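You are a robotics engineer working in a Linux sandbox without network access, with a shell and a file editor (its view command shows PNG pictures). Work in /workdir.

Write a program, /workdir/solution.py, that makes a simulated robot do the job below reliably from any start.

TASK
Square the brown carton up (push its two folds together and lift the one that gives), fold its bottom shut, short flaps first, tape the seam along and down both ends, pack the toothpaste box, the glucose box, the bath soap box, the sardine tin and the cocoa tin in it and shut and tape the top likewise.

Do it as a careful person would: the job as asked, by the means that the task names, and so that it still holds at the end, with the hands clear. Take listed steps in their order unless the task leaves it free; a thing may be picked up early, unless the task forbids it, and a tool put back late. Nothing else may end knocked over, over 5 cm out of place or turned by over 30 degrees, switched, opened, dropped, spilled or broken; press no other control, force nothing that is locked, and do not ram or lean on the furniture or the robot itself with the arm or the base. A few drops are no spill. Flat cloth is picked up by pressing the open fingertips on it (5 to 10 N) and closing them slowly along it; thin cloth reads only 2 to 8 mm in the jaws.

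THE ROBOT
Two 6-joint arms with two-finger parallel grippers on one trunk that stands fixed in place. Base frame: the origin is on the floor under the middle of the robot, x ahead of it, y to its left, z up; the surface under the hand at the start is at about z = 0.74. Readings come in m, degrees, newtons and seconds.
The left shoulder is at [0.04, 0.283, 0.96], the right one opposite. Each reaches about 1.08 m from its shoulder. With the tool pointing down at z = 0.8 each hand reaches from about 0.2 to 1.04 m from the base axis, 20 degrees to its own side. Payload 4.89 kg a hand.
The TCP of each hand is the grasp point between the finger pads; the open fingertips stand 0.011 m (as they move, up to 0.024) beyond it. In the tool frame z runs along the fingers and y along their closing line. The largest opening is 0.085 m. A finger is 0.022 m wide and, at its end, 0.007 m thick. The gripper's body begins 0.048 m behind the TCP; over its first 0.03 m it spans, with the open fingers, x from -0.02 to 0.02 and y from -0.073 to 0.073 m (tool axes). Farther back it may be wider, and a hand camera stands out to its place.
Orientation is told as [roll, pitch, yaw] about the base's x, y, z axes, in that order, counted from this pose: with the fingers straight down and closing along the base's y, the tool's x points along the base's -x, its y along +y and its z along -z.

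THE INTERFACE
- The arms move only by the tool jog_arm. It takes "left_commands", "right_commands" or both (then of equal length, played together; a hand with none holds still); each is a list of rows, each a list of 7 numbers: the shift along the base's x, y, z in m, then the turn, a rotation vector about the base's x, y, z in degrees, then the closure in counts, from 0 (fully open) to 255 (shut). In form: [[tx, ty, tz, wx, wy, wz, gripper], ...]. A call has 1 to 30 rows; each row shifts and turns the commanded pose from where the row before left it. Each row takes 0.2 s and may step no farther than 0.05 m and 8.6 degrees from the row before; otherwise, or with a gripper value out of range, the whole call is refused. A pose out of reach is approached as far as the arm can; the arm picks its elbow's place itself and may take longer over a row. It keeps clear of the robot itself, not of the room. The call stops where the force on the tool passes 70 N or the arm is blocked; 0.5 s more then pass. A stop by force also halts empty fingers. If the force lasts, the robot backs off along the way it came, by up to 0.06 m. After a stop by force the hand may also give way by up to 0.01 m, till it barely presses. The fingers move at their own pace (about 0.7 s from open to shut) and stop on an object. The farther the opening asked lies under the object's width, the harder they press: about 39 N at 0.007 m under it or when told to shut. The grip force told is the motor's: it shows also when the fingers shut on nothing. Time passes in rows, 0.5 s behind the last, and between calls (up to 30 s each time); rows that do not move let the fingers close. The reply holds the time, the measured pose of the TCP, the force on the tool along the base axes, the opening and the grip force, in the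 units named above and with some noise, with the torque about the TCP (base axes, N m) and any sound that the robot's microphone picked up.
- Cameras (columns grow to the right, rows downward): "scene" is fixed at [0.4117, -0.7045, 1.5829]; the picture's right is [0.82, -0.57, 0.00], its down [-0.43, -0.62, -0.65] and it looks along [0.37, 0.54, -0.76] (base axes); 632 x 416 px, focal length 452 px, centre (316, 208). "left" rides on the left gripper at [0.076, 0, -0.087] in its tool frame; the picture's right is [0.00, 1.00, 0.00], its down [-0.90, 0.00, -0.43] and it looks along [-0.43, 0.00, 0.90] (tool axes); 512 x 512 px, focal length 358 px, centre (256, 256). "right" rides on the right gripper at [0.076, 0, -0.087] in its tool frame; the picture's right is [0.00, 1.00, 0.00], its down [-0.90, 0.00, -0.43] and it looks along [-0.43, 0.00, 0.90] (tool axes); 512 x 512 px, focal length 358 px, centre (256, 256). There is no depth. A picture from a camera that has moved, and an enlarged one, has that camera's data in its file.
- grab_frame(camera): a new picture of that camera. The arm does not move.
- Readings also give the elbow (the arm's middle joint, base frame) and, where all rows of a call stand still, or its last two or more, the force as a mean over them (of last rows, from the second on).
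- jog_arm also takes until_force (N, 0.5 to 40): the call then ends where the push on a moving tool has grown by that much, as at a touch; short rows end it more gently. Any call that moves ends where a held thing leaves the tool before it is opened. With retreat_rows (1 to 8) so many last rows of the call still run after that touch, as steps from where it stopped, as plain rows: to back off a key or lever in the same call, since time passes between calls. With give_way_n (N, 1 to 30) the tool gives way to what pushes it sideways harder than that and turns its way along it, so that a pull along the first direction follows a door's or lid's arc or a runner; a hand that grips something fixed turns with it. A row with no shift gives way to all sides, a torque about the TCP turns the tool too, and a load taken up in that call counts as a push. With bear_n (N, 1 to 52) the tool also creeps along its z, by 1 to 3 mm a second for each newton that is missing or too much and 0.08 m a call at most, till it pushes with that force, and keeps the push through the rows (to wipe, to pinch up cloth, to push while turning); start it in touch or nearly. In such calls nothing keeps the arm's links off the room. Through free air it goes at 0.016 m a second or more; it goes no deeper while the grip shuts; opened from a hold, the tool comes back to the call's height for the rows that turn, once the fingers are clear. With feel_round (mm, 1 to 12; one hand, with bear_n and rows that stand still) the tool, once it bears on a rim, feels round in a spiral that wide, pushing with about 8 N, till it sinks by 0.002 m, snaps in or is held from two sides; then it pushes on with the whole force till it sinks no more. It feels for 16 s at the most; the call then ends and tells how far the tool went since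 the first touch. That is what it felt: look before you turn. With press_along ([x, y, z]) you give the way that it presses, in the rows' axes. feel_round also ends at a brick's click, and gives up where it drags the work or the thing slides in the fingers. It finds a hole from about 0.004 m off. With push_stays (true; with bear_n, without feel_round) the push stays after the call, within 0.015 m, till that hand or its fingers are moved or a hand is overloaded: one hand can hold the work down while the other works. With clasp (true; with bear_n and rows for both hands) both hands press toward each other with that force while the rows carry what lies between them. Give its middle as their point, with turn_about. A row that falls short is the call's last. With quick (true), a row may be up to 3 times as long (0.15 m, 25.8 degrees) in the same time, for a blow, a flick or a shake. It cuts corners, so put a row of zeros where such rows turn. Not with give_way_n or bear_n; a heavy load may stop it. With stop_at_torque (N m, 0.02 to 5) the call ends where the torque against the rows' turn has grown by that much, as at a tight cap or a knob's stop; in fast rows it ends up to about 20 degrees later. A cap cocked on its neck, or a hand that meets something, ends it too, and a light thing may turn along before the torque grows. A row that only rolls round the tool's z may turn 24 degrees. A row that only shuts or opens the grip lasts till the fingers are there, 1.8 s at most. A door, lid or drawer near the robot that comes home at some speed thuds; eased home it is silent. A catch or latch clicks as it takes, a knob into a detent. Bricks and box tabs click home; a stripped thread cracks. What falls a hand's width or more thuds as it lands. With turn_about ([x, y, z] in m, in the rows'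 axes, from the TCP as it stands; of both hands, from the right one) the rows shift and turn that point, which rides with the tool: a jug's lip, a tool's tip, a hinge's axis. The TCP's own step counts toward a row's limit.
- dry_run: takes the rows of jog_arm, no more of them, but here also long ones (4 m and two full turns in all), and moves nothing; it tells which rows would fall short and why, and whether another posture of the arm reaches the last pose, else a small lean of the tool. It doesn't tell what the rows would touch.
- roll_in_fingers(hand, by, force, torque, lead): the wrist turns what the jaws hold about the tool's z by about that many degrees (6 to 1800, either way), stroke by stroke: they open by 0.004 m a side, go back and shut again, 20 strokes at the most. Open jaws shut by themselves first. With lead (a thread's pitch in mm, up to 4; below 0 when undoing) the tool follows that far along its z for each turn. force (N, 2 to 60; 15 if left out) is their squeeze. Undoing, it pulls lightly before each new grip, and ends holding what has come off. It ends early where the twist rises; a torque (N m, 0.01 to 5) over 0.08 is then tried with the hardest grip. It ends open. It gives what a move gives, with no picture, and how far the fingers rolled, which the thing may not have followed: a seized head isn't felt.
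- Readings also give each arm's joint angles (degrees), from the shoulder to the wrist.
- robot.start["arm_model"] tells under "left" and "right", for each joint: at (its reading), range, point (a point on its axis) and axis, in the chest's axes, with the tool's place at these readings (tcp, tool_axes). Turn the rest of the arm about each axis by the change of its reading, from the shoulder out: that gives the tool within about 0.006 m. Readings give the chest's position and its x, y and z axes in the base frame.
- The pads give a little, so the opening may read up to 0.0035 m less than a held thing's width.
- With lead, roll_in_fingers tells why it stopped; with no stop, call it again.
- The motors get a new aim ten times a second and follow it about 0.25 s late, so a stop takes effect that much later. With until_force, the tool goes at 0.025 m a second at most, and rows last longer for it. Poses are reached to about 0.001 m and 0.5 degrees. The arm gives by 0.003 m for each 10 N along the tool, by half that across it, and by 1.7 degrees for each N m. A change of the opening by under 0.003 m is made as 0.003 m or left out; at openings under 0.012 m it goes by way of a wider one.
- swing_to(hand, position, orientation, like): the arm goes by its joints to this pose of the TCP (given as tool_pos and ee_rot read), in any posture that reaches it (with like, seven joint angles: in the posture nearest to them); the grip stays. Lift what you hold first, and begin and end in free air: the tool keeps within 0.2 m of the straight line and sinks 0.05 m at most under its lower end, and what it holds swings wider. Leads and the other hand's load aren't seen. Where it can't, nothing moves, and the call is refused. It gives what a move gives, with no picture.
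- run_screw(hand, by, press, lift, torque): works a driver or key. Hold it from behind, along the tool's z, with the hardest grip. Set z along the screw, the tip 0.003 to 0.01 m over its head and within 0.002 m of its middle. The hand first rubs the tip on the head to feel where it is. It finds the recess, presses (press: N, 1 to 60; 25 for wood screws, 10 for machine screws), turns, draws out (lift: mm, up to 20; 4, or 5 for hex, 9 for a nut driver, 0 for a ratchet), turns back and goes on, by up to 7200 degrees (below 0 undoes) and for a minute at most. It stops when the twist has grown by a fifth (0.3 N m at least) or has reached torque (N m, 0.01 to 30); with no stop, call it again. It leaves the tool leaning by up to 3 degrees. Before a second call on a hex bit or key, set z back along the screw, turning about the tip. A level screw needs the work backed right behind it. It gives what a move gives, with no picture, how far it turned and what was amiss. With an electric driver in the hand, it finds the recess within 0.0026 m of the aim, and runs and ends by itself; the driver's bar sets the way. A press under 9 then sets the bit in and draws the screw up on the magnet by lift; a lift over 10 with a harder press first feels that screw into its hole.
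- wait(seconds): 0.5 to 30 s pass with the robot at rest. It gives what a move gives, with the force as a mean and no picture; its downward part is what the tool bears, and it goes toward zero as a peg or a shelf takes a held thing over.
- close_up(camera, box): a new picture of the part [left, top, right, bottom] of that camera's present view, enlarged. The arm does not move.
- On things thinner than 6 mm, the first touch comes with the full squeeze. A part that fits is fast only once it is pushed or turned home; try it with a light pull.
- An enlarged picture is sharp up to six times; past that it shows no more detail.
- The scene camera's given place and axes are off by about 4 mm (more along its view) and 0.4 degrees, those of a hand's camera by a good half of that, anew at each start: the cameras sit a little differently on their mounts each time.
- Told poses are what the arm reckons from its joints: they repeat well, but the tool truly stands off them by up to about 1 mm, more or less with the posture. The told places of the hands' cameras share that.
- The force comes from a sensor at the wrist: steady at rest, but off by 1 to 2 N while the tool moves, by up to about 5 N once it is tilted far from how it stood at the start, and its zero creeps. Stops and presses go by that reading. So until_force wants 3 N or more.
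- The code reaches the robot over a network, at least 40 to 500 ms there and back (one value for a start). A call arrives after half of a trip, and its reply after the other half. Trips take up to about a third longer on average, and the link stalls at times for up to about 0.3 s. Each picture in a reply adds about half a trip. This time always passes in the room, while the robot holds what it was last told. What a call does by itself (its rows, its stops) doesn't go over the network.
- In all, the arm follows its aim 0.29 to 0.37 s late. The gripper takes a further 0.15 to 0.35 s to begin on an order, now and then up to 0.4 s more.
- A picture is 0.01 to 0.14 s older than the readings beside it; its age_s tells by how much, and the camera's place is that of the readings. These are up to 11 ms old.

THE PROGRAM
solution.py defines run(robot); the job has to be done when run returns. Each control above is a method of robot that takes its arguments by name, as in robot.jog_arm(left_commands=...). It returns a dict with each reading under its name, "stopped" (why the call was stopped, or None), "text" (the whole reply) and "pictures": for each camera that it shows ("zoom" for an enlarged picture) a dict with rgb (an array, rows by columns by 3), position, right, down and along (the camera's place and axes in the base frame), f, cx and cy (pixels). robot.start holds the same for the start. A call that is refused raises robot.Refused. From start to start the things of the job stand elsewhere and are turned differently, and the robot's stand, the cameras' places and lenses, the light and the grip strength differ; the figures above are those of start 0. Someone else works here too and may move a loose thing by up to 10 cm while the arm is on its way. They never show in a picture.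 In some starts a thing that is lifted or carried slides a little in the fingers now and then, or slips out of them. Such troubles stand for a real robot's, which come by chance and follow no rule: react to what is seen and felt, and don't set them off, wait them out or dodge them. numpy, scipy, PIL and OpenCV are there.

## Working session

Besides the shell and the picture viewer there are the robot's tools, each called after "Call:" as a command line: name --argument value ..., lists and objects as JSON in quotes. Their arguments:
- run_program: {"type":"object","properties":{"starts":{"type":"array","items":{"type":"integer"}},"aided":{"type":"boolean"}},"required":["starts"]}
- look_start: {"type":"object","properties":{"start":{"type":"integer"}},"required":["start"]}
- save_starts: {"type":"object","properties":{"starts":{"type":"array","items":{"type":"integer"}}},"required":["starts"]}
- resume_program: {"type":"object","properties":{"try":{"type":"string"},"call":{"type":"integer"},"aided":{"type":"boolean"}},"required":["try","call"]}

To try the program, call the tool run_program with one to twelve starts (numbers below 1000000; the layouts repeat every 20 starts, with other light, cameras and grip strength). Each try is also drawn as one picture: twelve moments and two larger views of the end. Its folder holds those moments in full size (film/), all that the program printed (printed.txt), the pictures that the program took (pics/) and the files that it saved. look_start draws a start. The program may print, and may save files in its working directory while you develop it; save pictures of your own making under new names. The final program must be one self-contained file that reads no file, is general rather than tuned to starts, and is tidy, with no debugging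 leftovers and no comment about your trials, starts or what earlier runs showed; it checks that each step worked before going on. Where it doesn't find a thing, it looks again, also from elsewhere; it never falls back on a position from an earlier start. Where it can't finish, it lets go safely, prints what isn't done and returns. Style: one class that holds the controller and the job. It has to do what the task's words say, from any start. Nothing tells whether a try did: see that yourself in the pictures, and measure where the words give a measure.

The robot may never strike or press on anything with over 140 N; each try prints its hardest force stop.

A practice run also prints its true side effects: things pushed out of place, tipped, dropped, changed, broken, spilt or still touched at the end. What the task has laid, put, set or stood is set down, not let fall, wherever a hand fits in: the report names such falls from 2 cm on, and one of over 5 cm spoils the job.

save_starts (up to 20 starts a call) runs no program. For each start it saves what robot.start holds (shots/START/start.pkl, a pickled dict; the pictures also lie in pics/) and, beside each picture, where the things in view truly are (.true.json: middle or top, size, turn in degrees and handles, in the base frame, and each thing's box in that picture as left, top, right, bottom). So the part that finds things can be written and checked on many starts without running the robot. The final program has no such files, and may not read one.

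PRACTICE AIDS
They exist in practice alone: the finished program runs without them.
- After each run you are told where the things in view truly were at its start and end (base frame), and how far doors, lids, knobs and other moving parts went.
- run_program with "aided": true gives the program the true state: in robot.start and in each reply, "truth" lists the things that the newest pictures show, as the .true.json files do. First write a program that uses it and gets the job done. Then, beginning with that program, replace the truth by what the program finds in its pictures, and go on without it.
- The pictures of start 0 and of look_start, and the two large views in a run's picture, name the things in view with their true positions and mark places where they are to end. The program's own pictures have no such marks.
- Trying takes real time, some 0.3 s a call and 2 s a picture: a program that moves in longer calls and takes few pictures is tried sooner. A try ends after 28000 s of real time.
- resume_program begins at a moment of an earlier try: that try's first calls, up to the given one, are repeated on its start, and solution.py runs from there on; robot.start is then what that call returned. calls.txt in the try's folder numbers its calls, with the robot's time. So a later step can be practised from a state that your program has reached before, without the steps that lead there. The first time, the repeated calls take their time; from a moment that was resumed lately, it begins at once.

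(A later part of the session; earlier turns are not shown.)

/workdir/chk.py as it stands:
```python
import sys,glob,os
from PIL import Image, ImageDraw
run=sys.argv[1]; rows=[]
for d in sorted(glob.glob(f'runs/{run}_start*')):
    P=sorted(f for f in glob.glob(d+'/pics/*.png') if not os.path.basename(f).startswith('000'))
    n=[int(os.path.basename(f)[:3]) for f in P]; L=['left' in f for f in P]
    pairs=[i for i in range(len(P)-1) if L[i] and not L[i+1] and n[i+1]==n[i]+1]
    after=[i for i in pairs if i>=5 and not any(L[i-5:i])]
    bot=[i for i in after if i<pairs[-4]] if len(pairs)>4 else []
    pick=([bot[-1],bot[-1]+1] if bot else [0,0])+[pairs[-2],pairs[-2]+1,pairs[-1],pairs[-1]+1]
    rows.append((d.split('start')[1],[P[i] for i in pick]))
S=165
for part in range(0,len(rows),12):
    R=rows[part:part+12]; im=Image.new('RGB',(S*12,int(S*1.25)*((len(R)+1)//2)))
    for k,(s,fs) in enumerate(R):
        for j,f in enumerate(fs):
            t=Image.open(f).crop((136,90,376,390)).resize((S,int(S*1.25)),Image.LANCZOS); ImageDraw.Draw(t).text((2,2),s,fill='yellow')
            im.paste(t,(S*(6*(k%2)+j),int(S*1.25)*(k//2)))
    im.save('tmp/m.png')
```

View /workdir/tmp/m.png

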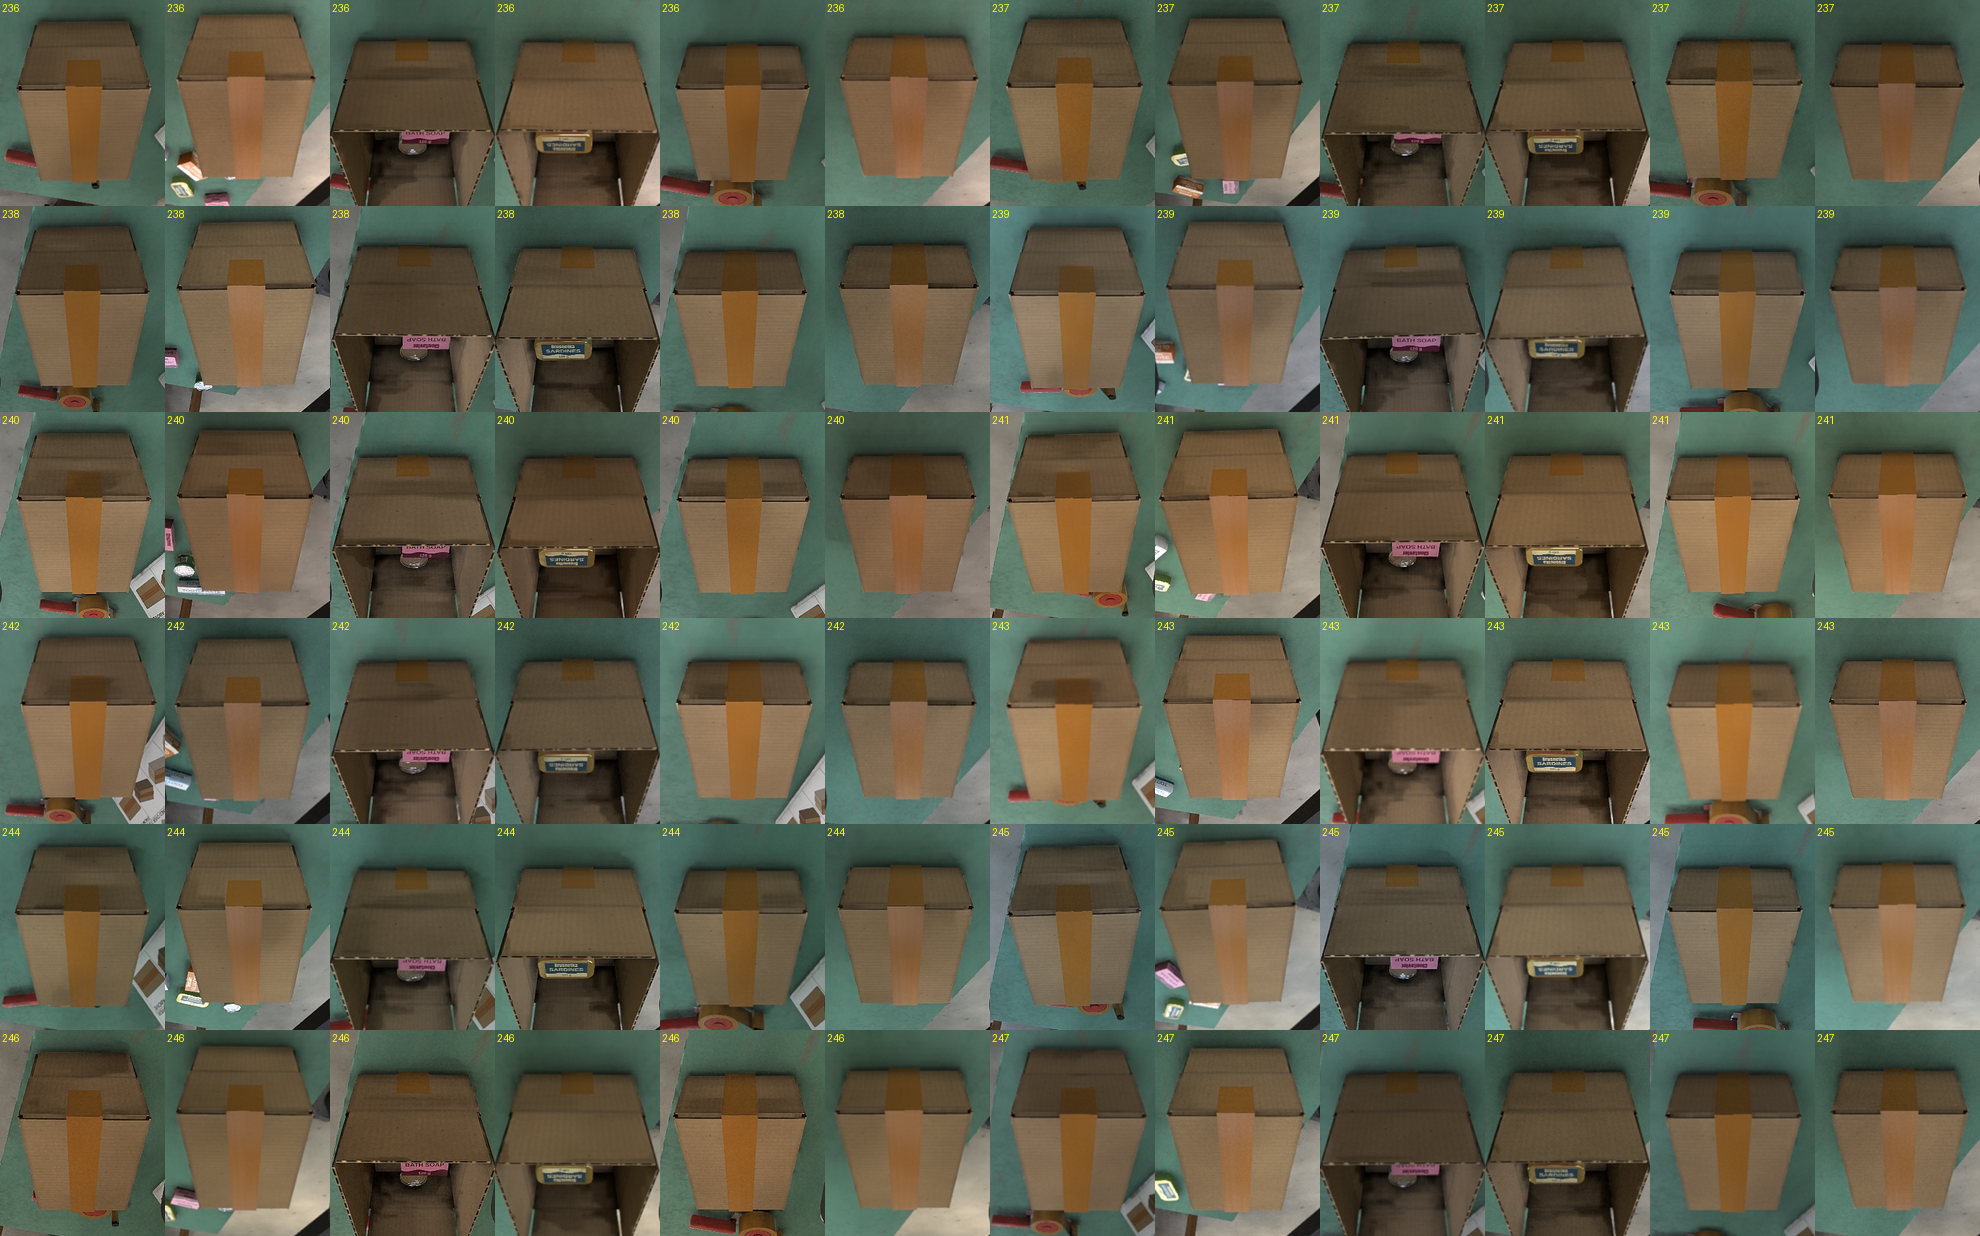

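Call:
run_program --starts '[248,249,250,251,252,253,254,255,256,257,258,259]'

```text
start 248: the program ran to its end; ended at 876 s after 422 calls; force stops 0; side effects: none; picture: runs/056_start248/film.png
truly, at the start (base frame, m): toothpaste box middle [0.887, 0.098, 0.757], turned 68.0 degrees; brown carton inside top [0.735, -0.171, 0.828], turned -77.0 degrees; glucose box middle [0.657, 0.17, 0.76], turned -101.0 degrees; bath soap box middle [0.677, 0.035, 0.756], turned 152.0 degrees; sardine tin middle [0.781, 0.222, 0.753], turned 75.0 degrees; cocoa tin middle [0.792, 0.116, 0.762], turned -1.0 degrees; brown carton front bottom flap middle [0.687, -0.182, 0.742], turned to 0.0 degrees (shut 90.0, open 0.0); brown carton left bottom flap middle [0.683, -0.147, 0.749], turned to 0.0 degrees (shut 90.0, open 0.0); brown carton back bottom flap middle [0.725, -0.348, 0.752], turned to 0.0 degrees (shut 90.0, open 0.0); brown carton left wall middle [0.771, -0.127, 0.749], turned to 2.0 degrees (shut 90.0, open 0.0); brown carton back wall middle [0.817, -0.327, 0.752], turned to 178.0 degrees (shut 90.0, open 0.0); brown carton left top flap middle [0.858, -0.107, 0.749], turned to 0.0 degrees (shut 90.0, open 0.0); brown carton front top flap middle [0.87, -0.14, 0.742], turned to 0.0 degrees (shut 90.0, open 0.0); brown carton back top flap middle [0.908, -0.306, 0.752], turned to 0.0 degrees (shut 90.0, open 0.0); red tape gun middle [0.729, -0.546, 0.769], turned 26.0 degrees
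truly, at the end (base frame, m): brown carton middle [0.722, -0.117, 0.792], turned -68.0 degrees; red tape gun middle [0.734, -0.541, 0.769], turned 27.0 degrees
truly, parts that move: brown carton front bottom flap turns from 90 (shut) to 0 (open) degrees: 0 at the start, -0.1 to 90.3 on the way, 90 at the end; brown carton left bottom flap turns from 90 (shut) to 0 (open) degrees: 0 at the start, 0 to 92.8 on the way, 89.7 at the end; brown carton back bottom flap turns from 90 (shut) to 0 (open) degrees: 0 at the start, -0.6 to 90.3 on the way, 90 at the end; brown carton left wall turns from 90 (shut) to 0 (open) degrees: 2 at the start, 2 to 135 on the way, 89.7 at the end; brown carton back wall turns from 90 (shut) to 0 (open) degrees: 178 at the start, 45 to 178 on the way, 90.3 at the end; brown carton left top flap turns from 90 (shut) to 0 (open) degrees: 0 at the start, 0 to 92.3 on the way, 89.9 at the end; brown carton front top flap turns from 90 (shut) to 0 (open) degrees: 0 at the start, -1 to 90.3 on the way, 90.2 at the end; brown carton back top flap turns from 90 (shut) to 0 (open) degrees: 0 at the start, -0.1 to 90.3 on the way, 90.1 at the end
Mishap: stopped in row 29 (right hand): the held thing left the tool; the commanded pose is now the measured one
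Mishap: stopped in row 6 (right hand): the held thing left the tool; the commanded pose is now the measured one
The carton is packed and taped.

start 249: the program ran to its end; ended at 693 s after 349 calls; force stops 0; side effects: none; picture: runs/056_start249/film.png
truly, at the start (base frame, m): toothpaste box middle [0.529, 0.235, 0.757], turned -52.0 degrees; brown carton inside top [0.522, -0.126, 0.828], turned -81.0 degrees; glucose box middle [0.731, 0.033, 0.76], turned 16.0 degrees; bath soap box middle [0.596, 0.069, 0.756], turned -11.0 degrees; sardine tin middle [0.865, 0.173, 0.753], turned -117.0 degrees; cocoa tin middle [0.727, 0.286, 0.762], turned -174.0 degrees; brown carton back top flap middle [0.686, -0.271, 0.752], turned to 0.0 degrees (shut 90.0, open 0.0); brown carton right top flap middle [0.688, -0.306, 0.745], turned to -0.0 degrees (shut 90.0, open 0.0); brown carton back wall middle [0.593, -0.286, 0.752], turned to 178.0 degrees (shut 90.0, open 0.0); brown carton right wall middle [0.599, -0.321, 0.745], turned to 2.0 degrees (shut 90.0, open 0.0); brown carton front top flap middle [0.659, -0.103, 0.742], turned to 0.0 degrees (shut 90.0, open 0.0); brown carton left top flap middle [0.649, -0.069, 0.749], turned to 0.0 degrees (shut 90.0, open 0.0); brown carton back bottom flap middle [0.501, -0.301, 0.752], turned to 0.0 degrees (shut 90.0, open 0.0); brown carton left wall middle [0.56, -0.084, 0.749], turned to 2.0 degrees (shut 90.0, open 0.0); brown carton right bottom flap middle [0.51, -0.335, 0.745], turned to -0.0 degrees (shut 90.0, open 0.0); brown carton front bottom flap middle [0.473, -0.134, 0.742], turned to 0.0 degrees (shut 90.0, open 0.0)
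truly, at the end (base frame, m): brown carton middle [0.676, -0.183, 0.792], turned -71.0 degrees; red tape gun middle [0.696, -0.532, 0.769], turned 22.0 degrees; brown carton right top flap middle [0.62, -0.286, 0.839], turned to 89.9 degrees (shut 90.0, open 0.0)
truly, parts that move: brown carton back top flap turns from 90 (shut) to 0 (open) degrees: 0 at the start, -0.6 to 90.3 on the way, 90.1 at the end; brown carton right top flap turns from 90 (shut) to 0 (open) degrees: -0 at the start, -0 to 92.2 on the way, 89.9 at the end; brown carton back wall turns from 90 (shut) to 0 (open) degrees: 178 at the start, 45 to 178 on the way, 90.1 at the end; brown carton right wall turns from 90 (shut) to 0 (open) degrees: 2 at the start, 2 to 135 on the way, 89.9 at the end; brown carton front top flap turns from 90 (shut) to 0 (open) degrees: 0 at the start, -0.1 to 90.3 on the way, 90.2 at the end; brown carton left top flap turns from 90 (shut) to 0 (open) degrees: 0 at the start, 0 to 91.4 on the way, 89.9 at the end; brown carton back bottom flap turns from 90 (shut) to 0 (open) degrees: 0 at the start, -0.2 to 90.3 on the way, 90 at the end; brown carton left wall turns from 90 (shut) to 0 (open) degrees: 2 at the start, 2 to 135 on the way, 89.9 at the end
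The carton is packed and taped.

start 250: the program ran to its end; ended at 647 s after 335 calls; force stops 0; side effects: none; picture: runs/056_start250/film.png
truly, at the start (base frame, m): brown carton middle [0.542, -0.159, 0.742], turned -94.0 degrees; toothpaste box middle [0.647, 0.103, 0.757], turned -85.0 degrees; brown carton inside top [0.497, -0.157, 0.828], turned -94.0 degrees; glucose box middle [0.499, 0.227, 0.76], turned 82.0 degrees; bath soap box middle [0.505, 0.051, 0.756], turned 88.0 degrees; sardine tin middle [0.74, 0.09, 0.753], turned 102.0 degrees; cocoa tin middle [0.426, 0.048, 0.762], turned -108.0 degrees; brown carton back top flap middle [0.624, -0.335, 0.752], turned to 0.0 degrees (shut 90.0, open 0.0); brown carton right top flap middle [0.618, -0.37, 0.745], turned to -0.0 degrees (shut 90.0, open 0.0); brown carton back wall middle [0.531, -0.329, 0.752], turned to 178.0 degrees (shut 90.0, open 0.0); brown carton right wall middle [0.528, -0.364, 0.745], turned to 2.0 degrees (shut 90.0, open 0.0); brown carton back bottom flap middle [0.437, -0.323, 0.752], turned to 0.0 degrees (shut 90.0, open 0.0); brown carton right bottom flap middle [0.439, -0.358, 0.745], turned to -0.0 degrees (shut 90.0, open 0.0); brown carton front top flap middle [0.635, -0.166, 0.742], turned to 0.0 degrees (shut 90.0, open 0.0); red tape gun middle [0.621, -0.589, 0.769], turned 25.0 degrees; brown carton left top flap middle [0.634, -0.13, 0.749], turned to 0.0 degrees (shut 90.0, open 0.0)
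truly, at the end (base frame, m): brown carton middle [0.659, -0.181, 0.792], turned -71.0 degrees; red tape gun middle [0.623, -0.585, 0.769], turned 26.0 degrees; brown carton right wall middle [0.616, -0.324, 0.792], turned to 89.7 degrees (shut 90.0, open 0.0)
truly, parts that move: brown carton back top flap turns from 90 (shut) to 0 (open) degrees: 0 at the start, 0 to 90.3 on the way, 90.1 at the end; brown carton right top flap turns from 90 (shut) to 0 (open) degrees: -0 at the start, -0 to 92.9 on the way, 89.9 at the end; brown carton back wall turns from 90 (shut) to 0 (open) degrees: 178 at the start, 45 to 178 on the way, 90.3 at the end; brown carton right wall turns from 90 (shut) to 0 (open) degrees: 2 at the start, 2 to 135 on the way, 89.7 at the end; brown carton back bottom flap turns from 90 (shut) to 0 (open) degrees: 0 at the start, -0.3 to 90.3 on the way, 90 at the end; brown carton right bottom flap turns from 90 (shut) to 0 (open) degrees: -0 at the start, -0 to 91.9 on the way, 89.7 at the end; brown carton front top flap turns from 90 (shut) to 0 (open) degrees: 0 at the start, -0.8 to 90.3 on the way, 90.2 at the end; brown carton left top flap turns from 90 (shut) to 0 (open) degrees: 0 at the start, 0 to 92.7 on the way, 89.9 at the end
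The carton is packed and taped.

start 251: the program ran to its end; ended at 780 s after 377 calls; force stops 0; side effects: none; picture: runs/056_start251/film.png
truly, at the start (base frame, m): brown carton middle [0.71, -0.165, 0.742], turned -90.0 degrees; toothpaste box middle [0.853, 0.16, 0.757], turned 56.0 degrees; brown carton inside top [0.665, -0.165, 0.828], turned -90.0 degrees; glucose box middle [0.783, 0.013, 0.76], turned 159.0 degrees; bath soap box middle [0.719, 0.203, 0.756], turned 50.0 degrees; sardine tin middle [0.577, 0.168, 0.753], turned -64.0 degrees; cocoa tin middle [0.614, 0.013, 0.762], turned -102.0 degrees; brown carton back bottom flap middle [0.616, -0.335, 0.752], turned to 0.0 degrees (shut 90.0, open 0.0); brown carton right bottom flap middle [0.62, -0.37, 0.745], turned to -0.0 degrees (shut 90.0, open 0.0); brown carton back wall middle [0.71, -0.335, 0.752], turned to 178.0 degrees (shut 90.0, open 0.0); brown carton front bottom flap middle [0.616, -0.165, 0.742], turned to 0.0 degrees (shut 90.0, open 0.0); brown carton left bottom flap middle [0.62, -0.13, 0.749], turned to 0.0 degrees (shut 90.0, open 0.0); brown carton right wall middle [0.71, -0.371, 0.745], turned to 2.0 degrees (shut 90.0, open 0.0); brown carton left wall middle [0.71, -0.13, 0.749], turned to 2.0 degrees (shut 90.0, open 0.0); brown carton back top flap middle [0.804, -0.335, 0.752], turned to 0.0 degrees (shut 90.0, open 0.0); brown carton front top flap middle [0.804, -0.165, 0.742], turned to 0.0 degrees (shut 90.0, open 0.0)
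truly, at the end (base frame, m): brown carton middle [0.72, -0.115, 0.792], turned -66.0 degrees; red tape gun middle [0.729, -0.599, 0.769], turned 10.0 degrees
truly, parts that move: brown carton back bottom flap turns from 90 (shut) to 0 (open) degrees: 0 at the start, 0 to 90.3 on the way, 90 at the end; brown carton right bottom flap turns from 90 (shut) to 0 (open) degrees: -0 at the start, -0 to 93.7 on the way, 89.7 at the end; brown carton back wall turns from 90 (shut) to 0 (open) degrees: 178 at the start, 45 to 178 on the way, 90.3 at the end; brown carton front bottom flap turns from 90 (shut) to 0 (open) degrees: 0 at the start, -0.3 to 90.3 on the way, 90 at the end; brown carton left bottom flap turns from 90 (shut) to 0 (open) degrees: 0 at the start, 0 to 94.4 on the way, 89.7 at the end; brown carton right wall turns from 90 (shut) to 0 (open) degrees: 2 at the start, 2 to 135 on the way, 89.7 at the end; brown carton left wall turns from 90 (shut) to 0 (open) degrees: 2 at the start, 2 to 135 on the way, 89.7 at the end; brown carton back top flap turns from 90 (shut) to 0 (open) degrees: 0 at the start, -0.2 to 90.3 on the way, 90 at the end
Mishap: the cocoa tin is not properly in the fingers
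The carton is packed and taped.

start 252: the program ran to its end; ended at 687 s after 374 calls; force stops 0; side effects: none; picture: runs/056_start252/film.png
truly, at the start (base frame, m): brown carton middle [0.594, -0.177, 0.742], turned -81.0 degrees; toothpaste box middle [0.828, 0.147, 0.757], turned -158.0 degrees; brown carton inside top [0.55, -0.184, 0.828], turned -81.0 degrees; glucose box middle [0.759, 0.035, 0.76], turned 94.0 degrees; bath soap box middle [0.634, 0.037, 0.756], turned 17.0 degrees; sardine tin middle [0.7, 0.229, 0.753], turned -88.0 degrees; cocoa tin middle [0.533, 0.123, 0.762], turned -16.0 degrees; brown carton front bottom flap middle [0.501, -0.192, 0.742], turned to 0.0 degrees (shut 90.0, open 0.0); brown carton left bottom flap middle [0.5, -0.156, 0.749], turned to 0.0 degrees (shut 90.0, open 0.0); brown carton back bottom flap middle [0.528, -0.36, 0.752], turned to 0.0 degrees (shut 90.0, open 0.0); brown carton left wall middle [0.589, -0.142, 0.749], turned to 2.0 degrees (shut 90.0, open 0.0); brown carton back wall middle [0.621, -0.345, 0.752], turned to 178.0 degrees (shut 90.0, open 0.0); brown carton right bottom flap middle [0.537, -0.394, 0.745], turned to -0.0 degrees (shut 90.0, open 0.0); brown carton right wall middle [0.626, -0.38, 0.745], turned to 2.0 degrees (shut 90.0, open 0.0); brown carton left top flap middle [0.678, -0.128, 0.749], turned to 0.0 degrees (shut 90.0, open 0.0); brown carton front top flap middle [0.687, -0.162, 0.742], turned to 0.0 degrees (shut 90.0, open 0.0)
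truly, at the end (base frame, m): brown carton middle [0.675, -0.171, 0.792], turned -68.0 degrees; red tape gun middle [0.709, -0.546, 0.769], turned 6.0 degrees
truly, parts that move: brown carton front bottom flap turns from 90 (shut) to 0 (open) degrees: 0 at the start, -0.7 to 90.3 on the way, 90 at the end; brown carton left bottom flap turns from 90 (shut) to 0 (open) degrees: 0 at the start, 0 to 93.4 on the way, 89.7 at the end; brown carton back bottom flap turns from 90 (shut) to 0 (open) degrees: 0 at the start, -0.7 to 90.3 on the way, 90 at the end; brown carton left wall turns from 90 (shut) to 0 (open) degrees: 2 at the start, 2 to 135 on the way, 89.9 at the end; brown carton back wall turns from 90 (shut) to 0 (open) degrees: 178 at the start, 45 to 178 on the way, 90.1 at the end; brown carton right bottom flap turns from 90 (shut) to 0 (open) degrees: -0 at the start, -0 to 93 on the way, 89.7 at the end; brown carton right wall turns from 90 (shut) to 0 (open) degrees: 2 at the start, 2 to 135 on the way, 89.9 at the end; brown carton left top flap turns from 90 (shut) to 0 (open) degrees: 0 at the start, 0 to 91.2 on the way, 89.9 at the end
Mishap: stopped in row 12 (right hand): the held thing left the tool; the commanded pose is now the measured one
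The carton is packed and taped.

start 253: the program ran to its end; ended at 713 s after 324 calls; force stops 0; side effects: none; picture: runs/056_start253/film.png
truly, at the start (base frame, m): brown carton middle [0.637, -0.11, 0.742], turned -113.0 degrees; toothpaste box middle [0.553, 0.226, 0.757], turned 7.0 degrees; brown carton inside top [0.596, -0.093, 0.828], turned -113.0 degrees; glucose box middle [0.702, 0.121, 0.76], turned -7.0 degrees; bath soap box middle [0.562, 0.132, 0.756], turned -106.0 degrees; sardine tin middle [0.653, 0.352, 0.753], turned 105.0 degrees; cocoa tin middle [0.476, 0.029, 0.762], turned 4.0 degrees; brown carton back wall middle [0.569, -0.266, 0.752], turned to 178.0 degrees (shut 90.0, open 0.0); brown carton left wall middle [0.65, -0.078, 0.749], turned to 2.0 degrees (shut 90.0, open 0.0); brown carton back bottom flap middle [0.483, -0.229, 0.752], turned to 0.0 degrees (shut 90.0, open 0.0); brown carton front bottom flap middle [0.55, -0.073, 0.742], turned to 0.0 degrees (shut 90.0, open 0.0); brown carton back top flap middle [0.655, -0.304, 0.752], turned to 0.0 degrees (shut 90.0, open 0.0); brown carton right wall middle [0.555, -0.299, 0.745], turned to 2.0 degrees (shut 90.0, open 0.0); brown carton left bottom flap middle [0.568, -0.042, 0.749], turned to 0.0 degrees (shut 90.0, open 0.0); brown carton front top flap middle [0.723, -0.148, 0.742], turned to 0.0 degrees (shut 90.0, open 0.0); brown carton left top flap middle [0.733, -0.114, 0.749], turned to 0.0 degrees (shut 90.0, open 0.0)
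truly, at the end (base frame, m): brown carton middle [0.659, -0.183, 0.792], turned -71.0 degrees; red tape gun middle [0.606, -0.499, 0.769], turned 1.0 degrees; brown carton right top flap middle [0.602, -0.286, 0.839], turned to 89.9 degrees (shut 90.0, open 0.0); brown carton right wall middle [0.616, -0.327, 0.792], turned to 89.7 degrees (shut 90.0, open 0.0)
truly, parts that move: brown carton back wall turns from 90 (shut) to 0 (open) degrees: 178 at the start, 45 to 178 on the way, 90.3 at the end; brown carton left wall turns from 90 (shut) to 0 (open) degrees: 2 at the start, 2 to 135 on the way, 89.7 at the end; brown carton back bottom flap turns from 90 (shut) to 0 (open) degrees: 0 at the start, -0.4 to 90.3 on the way, 90 at the end; brown carton front bottom flap turns from 90 (shut) to 0 (open) degrees: 0 at the start, 0 to 90.3 on the way, 90 at the end; brown carton back top flap turns from 90 (shut) to 0 (open) degrees: 0 at the start, 0 to 90.3 on the way, 90.1 at the end; brown carton right wall turns from 90 (shut) to 0 (open) degrees: 2 at the start, 2 to 135 on the way, 89.7 at the end; brown carton left bottom flap turns from 90 (shut) to 0 (open) degrees: 0 at the start, 0 to 93.8 on the way, 89.7 at the end; brown carton front top flap turns from 90 (shut) to 0 (open) degrees: 0 at the start, -0.6 to 90.3 on the way, 90.1 at the end
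The carton is packed and taped.

start 254: the program ran to its end; ended at 652 s after 327 calls; force stops 0; side effects: none; picture: runs/056_start254/film.png
truly, at the start (base frame, m): brown carton middle [0.584, -0.165, 0.742], turned -103.0 degrees; toothpaste box middle [0.846, 0.114, 0.757], turned -51.0 degrees; brown carton inside top [0.54, -0.155, 0.828], turned -103.0 degrees; glucose box middle [0.664, 0.054, 0.76], turned -87.0 degrees; bath soap box middle [0.566, 0.109, 0.756], turned 87.0 degrees; sardine tin middle [0.654, 0.213, 0.753], turned -69.0 degrees; cocoa tin middle [0.446, 0.07, 0.762], turned 60.0 degrees; brown carton back top flap middle [0.638, -0.351, 0.752], turned to 0.0 degrees (shut 90.0, open 0.0); brown carton right top flap middle [0.627, -0.385, 0.745], turned to -0.0 degrees (shut 90.0, open 0.0); carton leaflet middle [0.921, -0.243, 0.873], turned -81.0 degrees; brown carton back wall middle [0.547, -0.331, 0.752], turned to 178.0 degrees (shut 90.0, open 0.0); brown carton front top flap middle [0.675, -0.185, 0.742], turned to 0.0 degrees (shut 90.0, open 0.0); brown carton right wall middle [0.539, -0.365, 0.745], turned to 2.0 degrees (shut 90.0, open 0.0); brown carton left top flap middle [0.679, -0.15, 0.749], turned to 0.0 degrees (shut 90.0, open 0.0); red tape gun middle [0.741, -0.631, 0.769], turned 33.0 degrees; brown carton left wall middle [0.591, -0.131, 0.749], turned to 2.0 degrees (shut 90.0, open 0.0)
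truly, at the end (base frame, m): brown carton middle [0.65, -0.204, 0.792], turned -70.0 degrees; brown carton right top flap middle [0.595, -0.308, 0.839], turned to 89.9 degrees (shut 90.0, open 0.0); brown carton right wall middle [0.61, -0.348, 0.792], turned to 89.7 degrees (shut 90.0, open 0.0); red tape gun middle [0.745, -0.63, 0.769], turned 34.0 degrees; brown carton back top flap middle [0.528, -0.249, 0.843], turned to 90.1 degrees (shut 90.0, open 0.0)
truly, parts that move: brown carton back top flap turns from 90 (shut) to 0 (open) degrees: 0 at the start, -0.4 to 90.3 on the way, 90.1 at the end; brown carton right top flap turns from 90 (shut) to 0 (open) degrees: -0 at the start, -0 to 92.6 on the way, 89.9 at the end; brown carton back wall turns from 90 (shut) to 0 (open) degrees: 178 at the start, 45 to 178 on the way, 90.3 at the end; brown carton front top flap turns from 90 (shut) to 0 (open) degrees: 0 at the start, 0 to 90.3 on the way, 90.2 at the end; brown carton right wall turns from 90 (shut) to 0 (open) degrees: 2 at the start, 2 to 135 on the way, 89.7 at the end; brown carton left top flap turns from 90 (shut) to 0 (open) degrees: 0 at the start, 0 to 94.1 on the way, 89.9 at the end; brown carton left wall turns from 90 (shut) to 0 (open) degrees: 2 at the start, 2 to 135 on the way, 89.7 at the end; brown carton left bottom flap turns from 90 (shut) to 0 (open) degrees: 0 at the start, 0 to 94.8 on the way, 89.7 at the end
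The carton is packed and taped.

start 255: the program ran to its end; ended at 875 s after 394 calls; force stops 0; side effects: none; picture: runs/056_start255/film.png
truly, at the start (base frame, m): brown carton middle [0.677, -0.285, 0.742], turned -107.0 degrees; toothpaste box middle [0.88, -0.057, 0.757], turned -133.0 degrees; brown carton inside top [0.634, -0.272, 0.828], turned -107.0 degrees; glucose box middle [0.714, -0.01, 0.76], turned 178.0 degrees; bath soap box middle [0.68, 0.129, 0.756], turned 145.0 degrees; sardine tin middle [0.529, 0.026, 0.753], turned -101.0 degrees; cocoa tin middle [0.504, -0.086, 0.762], turned 95.0 degrees; brown carton back bottom flap middle [0.538, -0.421, 0.752], turned to 0.0 degrees (shut 90.0, open 0.0); brown carton back wall middle [0.628, -0.448, 0.752], turned to 178.0 degrees (shut 90.0, open 0.0); brown carton right bottom flap middle [0.532, -0.455, 0.745], turned to -0.0 degrees (shut 90.0, open 0.0); brown carton right wall middle [0.618, -0.481, 0.745], turned to 2.0 degrees (shut 90.0, open 0.0); brown carton back top flap middle [0.718, -0.475, 0.752], turned to 0.0 degrees (shut 90.0, open 0.0); brown carton right top flap middle [0.704, -0.507, 0.745], turned to -0.0 degrees (shut 90.0, open 0.0); brown carton front bottom flap middle [0.587, -0.258, 0.742], turned to 0.0 degrees (shut 90.0, open 0.0); brown carton left bottom flap middle [0.601, -0.225, 0.749], turned to 0.0 degrees (shut 90.0, open 0.0); brown carton left wall middle [0.687, -0.251, 0.749], turned to 2.0 degrees (shut 90.0, open 0.0)
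truly, at the end (base frame, m): brown carton middle [0.678, -0.172, 0.792], turned -69.0 degrees; red tape gun middle [0.676, -0.699, 0.769], turned 11.0 degrees
truly, parts that move: brown carton back bottom flap turns from 90 (shut) to 0 (open) degrees: 0 at the start, -0.2 to 90.3 on the way, 90 at the end; brown carton back wall turns from 90 (shut) to 0 (open) degrees: 178 at the start, 45 to 178 on the way, 90 at the end; brown carton right bottom flap turns from 90 (shut) to 0 (open) degrees: -0 at the start, -0 to 93.1 on the way, 89.7 at the end; brown carton right wall turns from 90 (shut) to 0 (open) degrees: 2 at the start, 2 to 135 on the way, 90 at the end; brown carton back top flap turns from 90 (shut) to 0 (open) degrees: 0 at the start, -0.2 to 90.3 on the way, 90 at the end; brown carton right top flap turns from 90 (shut) to 0 (open) degrees: -0 at the start, -0 to 91 on the way, 89.9 at the end; brown carton front bottom flap turns from 90 (shut) to 0 (open) degrees: 0 at the start, -0.1 to 90.3 on the way, 90 at the end; brown carton left bottom flap turns from 90 (shut) to 0 (open) degrees: 0 at the start, 0 to 93.7 on the way, 89.7 at the end
The carton is packed and taped.

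start 256: the program ran to its end; ended at 807 s after 343 calls; force stops 0; side effects: none; picture: runs/056_start256/film.png
truly, at the start (base frame, m): toothpaste box middle [0.758, 0.179, 0.757], turned 50.0 degrees; brown carton inside top [0.47, -0.087, 0.828], turned -90.0 degrees; glucose box middle [0.612, 0.161, 0.76], turned 138.0 degrees; bath soap box middle [0.483, 0.36, 0.756], turned 28.0 degrees; sardine tin middle [0.62, 0.312, 0.753], turned -60.0 degrees; cocoa tin middle [0.497, 0.132, 0.762], turned -100.0 degrees; brown carton back wall middle [0.515, -0.257, 0.752], turned to 178.0 degrees (shut 90.0, open 0.0); brown carton back top flap middle [0.609, -0.256, 0.752], turned to 0.0 degrees (shut 90.0, open 0.0); brown carton right wall middle [0.516, -0.292, 0.745], turned to 2.0 degrees (shut 90.0, open 0.0); brown carton back bottom flap middle [0.421, -0.258, 0.752], turned to 0.0 degrees (shut 90.0, open 0.0); brown carton right top flap middle [0.606, -0.291, 0.745], turned to -0.0 degrees (shut 90.0, open 0.0); brown carton right bottom flap middle [0.426, -0.293, 0.745], turned to -0.0 degrees (shut 90.0, open 0.0); brown carton left wall middle [0.514, -0.052, 0.749], turned to 2.0 degrees (shut 90.0, open 0.0); brown carton front top flap middle [0.608, -0.086, 0.742], turned to 0.0 degrees (shut 90.0, open 0.0); brown carton front bottom flap middle [0.42, -0.088, 0.742], turned to 0.0 degrees (shut 90.0, open 0.0); brown carton left top flap middle [0.604, -0.051, 0.749], turned to 0.0 degrees (shut 90.0, open 0.0)
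truly, at the end (base frame, m): brown carton middle [0.659, -0.181, 0.792], turned -70.0 degrees; red tape gun middle [0.62, -0.512, 0.769], turned -1.0 degrees; brown carton right wall middle [0.62, -0.325, 0.792], turned to 90.3 degrees (shut 90.0, open 0.0)
truly, parts that move: brown carton back wall turns from 90 (shut) to 0 (open) degrees: 178 at the start, 45 to 178 on the way, 89.7 at the end; brown carton back top flap turns from 90 (shut) to 0 (open) degrees: 0 at the start, 0 to 90.3 on the way, 90 at the end; brown carton right wall turns from 90 (shut) to 0 (open) degrees: 2 at the start, 2 to 135 on the way, 90.3 at the end; brown carton back bottom flap turns from 90 (shut) to 0 (open) degrees: 0 at the start, 0 to 90.3 on the way, 90 at the end; brown carton right top flap turns from 90 (shut) to 0 (open) degrees: -0 at the start, -0 to 91.2 on the way, 89.8 at the end; brown carton right bottom flap turns from 90 (shut) to 0 (open) degrees: -0 at the start, -0 to 92.6 on the way, 89.7 at the end; brown carton left wall turns from 90 (shut) to 0 (open) degrees: 2 at the start, 2 to 135 on the way, 90.3 at the end; brown carton front top flap turns from 90 (shut) to 0 (open) degrees: 0 at the start, -0.3 to 90.3 on the way, 90.1 at the end
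Mishap: the glucose box is not properly in the fingers
The carton is packed and taped.

start 257: the program ran to its end; ended at 813 s after 374 calls; force stops 0; side effects: none; picture: runs/056_start257/film.png
truly, at the start (base frame, m): brown carton middle [0.584, -0.087, 0.742], turned -91.0 degrees; toothpaste box middle [0.756, 0.055, 0.757], turned -70.0 degrees; brown carton inside top [0.539, -0.086, 0.828], turned -91.0 degrees; glucose box middle [0.579, 0.28, 0.76], turned -14.0 degrees; bath soap box middle [0.445, 0.214, 0.756], turned -70.0 degrees; sardine tin middle [0.61, 0.103, 0.753], turned 35.0 degrees; cocoa tin middle [0.456, 0.091, 0.762], turned -26.0 degrees; brown carton back wall middle [0.581, -0.257, 0.752], turned to 178.0 degrees (shut 90.0, open 0.0); brown carton back bottom flap middle [0.487, -0.255, 0.752], turned to 0.0 degrees (shut 90.0, open 0.0); brown carton front bottom flap middle [0.49, -0.086, 0.742], turned to 0.0 degrees (shut 90.0, open 0.0); brown carton left bottom flap middle [0.495, -0.051, 0.749], turned to 0.0 degrees (shut 90.0, open 0.0); brown carton left wall middle [0.585, -0.052, 0.749], turned to 2.0 degrees (shut 90.0, open 0.0); brown carton back top flap middle [0.675, -0.259, 0.752], turned to 0.0 degrees (shut 90.0, open 0.0); brown carton front top flap middle [0.678, -0.089, 0.742], turned to 0.0 degrees (shut 90.0, open 0.0); brown carton left top flap middle [0.674, -0.054, 0.749], turned to 0.0 degrees (shut 90.0, open 0.0)
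truly, at the end (base frame, m): brown carton middle [0.658, -0.182, 0.792], turned -70.0 degrees; red tape gun middle [0.599, -0.551, 0.769], turned 5.0 degrees; brown carton right wall middle [0.617, -0.327, 0.792], turned to 89.8 degrees (shut 90.0, open 0.0)
truly, parts that move: brown carton back wall turns from 90 (shut) to 0 (open) degrees: 178 at the start, 45 to 178 on the way, 90.2 at the end; brown carton back bottom flap turns from 90 (shut) to 0 (open) degrees: 0 at the start, -0.3 to 90.3 on the way, 90 at the end; brown carton front bottom flap turns from 90 (shut) to 0 (open) degrees: 0 at the start, 0 to 90.3 on the way, 90 at the end; brown carton left bottom flap turns from 90 (shut) to 0 (open) degrees: 0 at the start, 0 to 94.6 on the way, 89.7 at the end; brown carton left wall turns from 90 (shut) to 0 (open) degrees: 2 at the start, 2 to 135 on the way, 89.8 at the end; brown carton back top flap turns from 90 (shut) to 0 (open) degrees: 0 at the start, 0 to 90.3 on the way, 90.1 at the end; brown carton front top flap turns from 90 (shut) to 0 (open) degrees: 0 at the start, -0.1 to 90.3 on the way, 90.2 at the end; brown carton left top flap turns from 90 (shut) to 0 (open) degrees: 0 at the start, 0 to 93.2 on the way, 89.9 at the end
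Mishap: stopped in row 7 (left hand): the held thing left the tool; the commanded pose is now the measured one
Mishap: stopped in row 6 (left hand): the held thing left the tool; the commanded pose is now the measured one
The carton is packed and taped.

start 258: the program ran to its end; ended at 725 s after 377 calls; force stops 0; side effects: none; picture: runs/056_start258/film.png
truly, at the start (base frame, m): brown carton middle [0.788, -0.21, 0.742], turned -102.0 degrees; toothpaste box middle [0.902, 0.034, 0.757], turned -9.0 degrees; brown carton inside top [0.744, -0.201, 0.828], turned -102.0 degrees; glucose box middle [0.73, -0.035, 0.76], turned -177.0 degrees; bath soap box middle [0.734, 0.127, 0.756], turned -163.0 degrees; sardine tin middle [0.582, 0.089, 0.753], turned -92.0 degrees; cocoa tin middle [0.613, -0.067, 0.762], turned 124.0 degrees; brown carton back bottom flap middle [0.66, -0.356, 0.752], turned to 0.0 degrees (shut 90.0, open 0.0); brown carton right bottom flap middle [0.656, -0.391, 0.745], turned to -0.0 degrees (shut 90.0, open 0.0); brown carton left bottom flap middle [0.707, -0.157, 0.749], turned to 0.0 degrees (shut 90.0, open 0.0); brown carton back wall middle [0.752, -0.376, 0.752], turned to 178.0 degrees (shut 90.0, open 0.0); brown carton right wall middle [0.744, -0.411, 0.745], turned to 2.0 degrees (shut 90.0, open 0.0); brown carton front bottom flap middle [0.696, -0.19, 0.742], turned to 0.0 degrees (shut 90.0, open 0.0); brown carton left wall middle [0.795, -0.176, 0.749], turned to 2.0 degrees (shut 90.0, open 0.0)
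truly, at the end (base frame, m): brown carton middle [0.671, -0.174, 0.792], turned -70.0 degrees; red tape gun middle [0.695, -0.669, 0.769], turned 1.0 degrees
truly, parts that move: brown carton back bottom flap turns from 90 (shut) to 0 (open) degrees: 0 at the start, 0 to 90.3 on the way, 90 at the end; brown carton right bottom flap turns from 90 (shut) to 0 (open) degrees: -0 at the start, -0 to 93 on the way, 89.7 at the end; brown carton left bottom flap turns from 90 (shut) to 0 (open) degrees: 0 at the start, 0 to 94 on the way, 89.7 at the end; brown carton back wall turns from 90 (shut) to 0 (open) degrees: 178 at the start, 45 to 178 on the way, 90.2 at the end; brown carton right wall turns from 90 (shut) to 0 (open) degrees: 2 at the start, 2 to 135 on the way, 89.8 at the end; brown carton front bottom flap turns from 90 (shut) to 0 (open) degrees: 0 at the start, -0.3 to 90.3 on the way, 90 at the end; brown carton left wall turns from 90 (shut) to 0 (open) degrees: 2 at the start, 2 to 135 on the way, 89.8 at the end; brown carton left top flap turns from 90 (shut) to 0 (open) degrees: 0 at the start, 0 to 93.1 on the way, 89.9 at the end
The carton is packed and taped.

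start 259: the program ran to its end; ended at 776 s after 345 calls; force stops 0; side effects: none; picture: runs/056_start259/film.png
truly, at the start (base frame, m): brown carton middle [0.627, -0.155, 0.742], turned -101.0 degrees; toothpaste box middle [0.745, 0.253, 0.757], turned -29.0 degrees; brown carton inside top [0.583, -0.147, 0.828], turned -101.0 degrees; glucose box middle [0.713, 0.083, 0.76], turned -165.0 degrees; bath soap box middle [0.502, 0.134, 0.756], turned -65.0 degrees; sardine tin middle [0.589, 0.147, 0.753], turned -92.0 degrees; cocoa tin middle [0.436, 0.028, 0.762], turned -102.0 degrees; brown carton back bottom flap middle [0.503, -0.304, 0.752], turned to 0.0 degrees (shut 90.0, open 0.0); brown carton back wall middle [0.595, -0.322, 0.752], turned to 178.0 degrees (shut 90.0, open 0.0); brown carton front bottom flap middle [0.535, -0.137, 0.742], turned to 0.0 degrees (shut 90.0, open 0.0); brown carton left bottom flap middle [0.545, -0.104, 0.749], turned to 0.0 degrees (shut 90.0, open 0.0); brown carton left wall middle [0.634, -0.12, 0.749], turned to 2.0 degrees (shut 90.0, open 0.0); brown carton back top flap middle [0.687, -0.34, 0.752], turned to 0.0 degrees (shut 90.0, open 0.0); brown carton front top flap middle [0.719, -0.173, 0.742], turned to 0.0 degrees (shut 90.0, open 0.0); brown carton left top flap middle [0.722, -0.137, 0.749], turned to 0.0 degrees (shut 90.0, open 0.0); carton leaflet middle [0.898, -0.114, 0.873], turned -91.0 degrees
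truly, at the end (base frame, m): brown carton middle [0.659, -0.182, 0.792], turned -69.0 degrees; red tape gun middle [0.675, -0.568, 0.769], turned 20.0 degrees; brown carton right wall middle [0.621, -0.326, 0.792], turned to 90.0 degrees (shut 90.0, open 0.0)
truly, parts that move: brown carton back bottom flap turns from 90 (shut) to 0 (open) degrees: 0 at the start, 0 to 90.3 on the way, 90 at the end; brown carton back wall turns from 90 (shut) to 0 (open) degrees: 178 at the start, 45 to 178 on the way, 90 at the end; brown carton front bottom flap turns from 90 (shut) to 0 (open) degrees: 0 at the start, 0 to 90.3 on the way, 90 at the end; brown carton left bottom flap turns from 90 (shut) to 0 (open) degrees: 0 at the start, 0 to 94.4 on the way, 89.7 at the end; brown carton left wall turns from 90 (shut) to 0 (open) degrees: 2 at the start, 2 to 135 on the way, 90 at the end; brown carton back top flap turns from 90 (shut) to 0 (open) degrees: 0 at the start, 0 to 90.3 on the way, 89.9 at the end; brown carton front top flap turns from 90 (shut) to 0 (open) degrees: 0 at the start, 0 to 90.3 on the way, 90.2 at the end; brown carton left top flap turns from 90 (shut) to 0 (open) degrees: 0 at the start, 0 to 91.6 on the way, 89.9 at the end
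Mishap: stopped in row 6 (left hand): the held thing left the tool; the commanded pose is now the measured one
The carton is packed and taped.
```

```bash
cd /workdir; md5sum solution.py final_v3.py; python3 chk.py 056; cat runs/05[56]_start*/printed.txt | sed 's/row [0-9]*/row N/' | sort | uniq -c; grep -l "left the tool" runs/05[56]_start*/printed.txt
```

```text
2c12def8a94185e55196b053314e9a94  solution.py
2c12def8a94185e55196b053314e9a94  final_v3.py
      2 Mishap: nothing is where a hand should press
      3 Mishap: stopped in row N (left hand): the held thing left the tool; the commanded pose is now the measured one
      6 Mishap: stopped in row N (right hand): the held thing left the tool; the commanded pose is now the measured one
      2 Mishap: the cocoa tin is not properly in the fingers
      3 Mishap: the glucose box is not properly in the fingers
      1 Mishap: the hand met something at the glucose box
      1 Mishap: the sardine tin is not properly in the fingers
     24 The carton is packed and taped.
runs/055_start242/printed.txt
runs/056_start248/printed.txt
runs/056_start252/printed.txt
runs/056_start257/printed.txt
runs/056_start259/printed.txt
```

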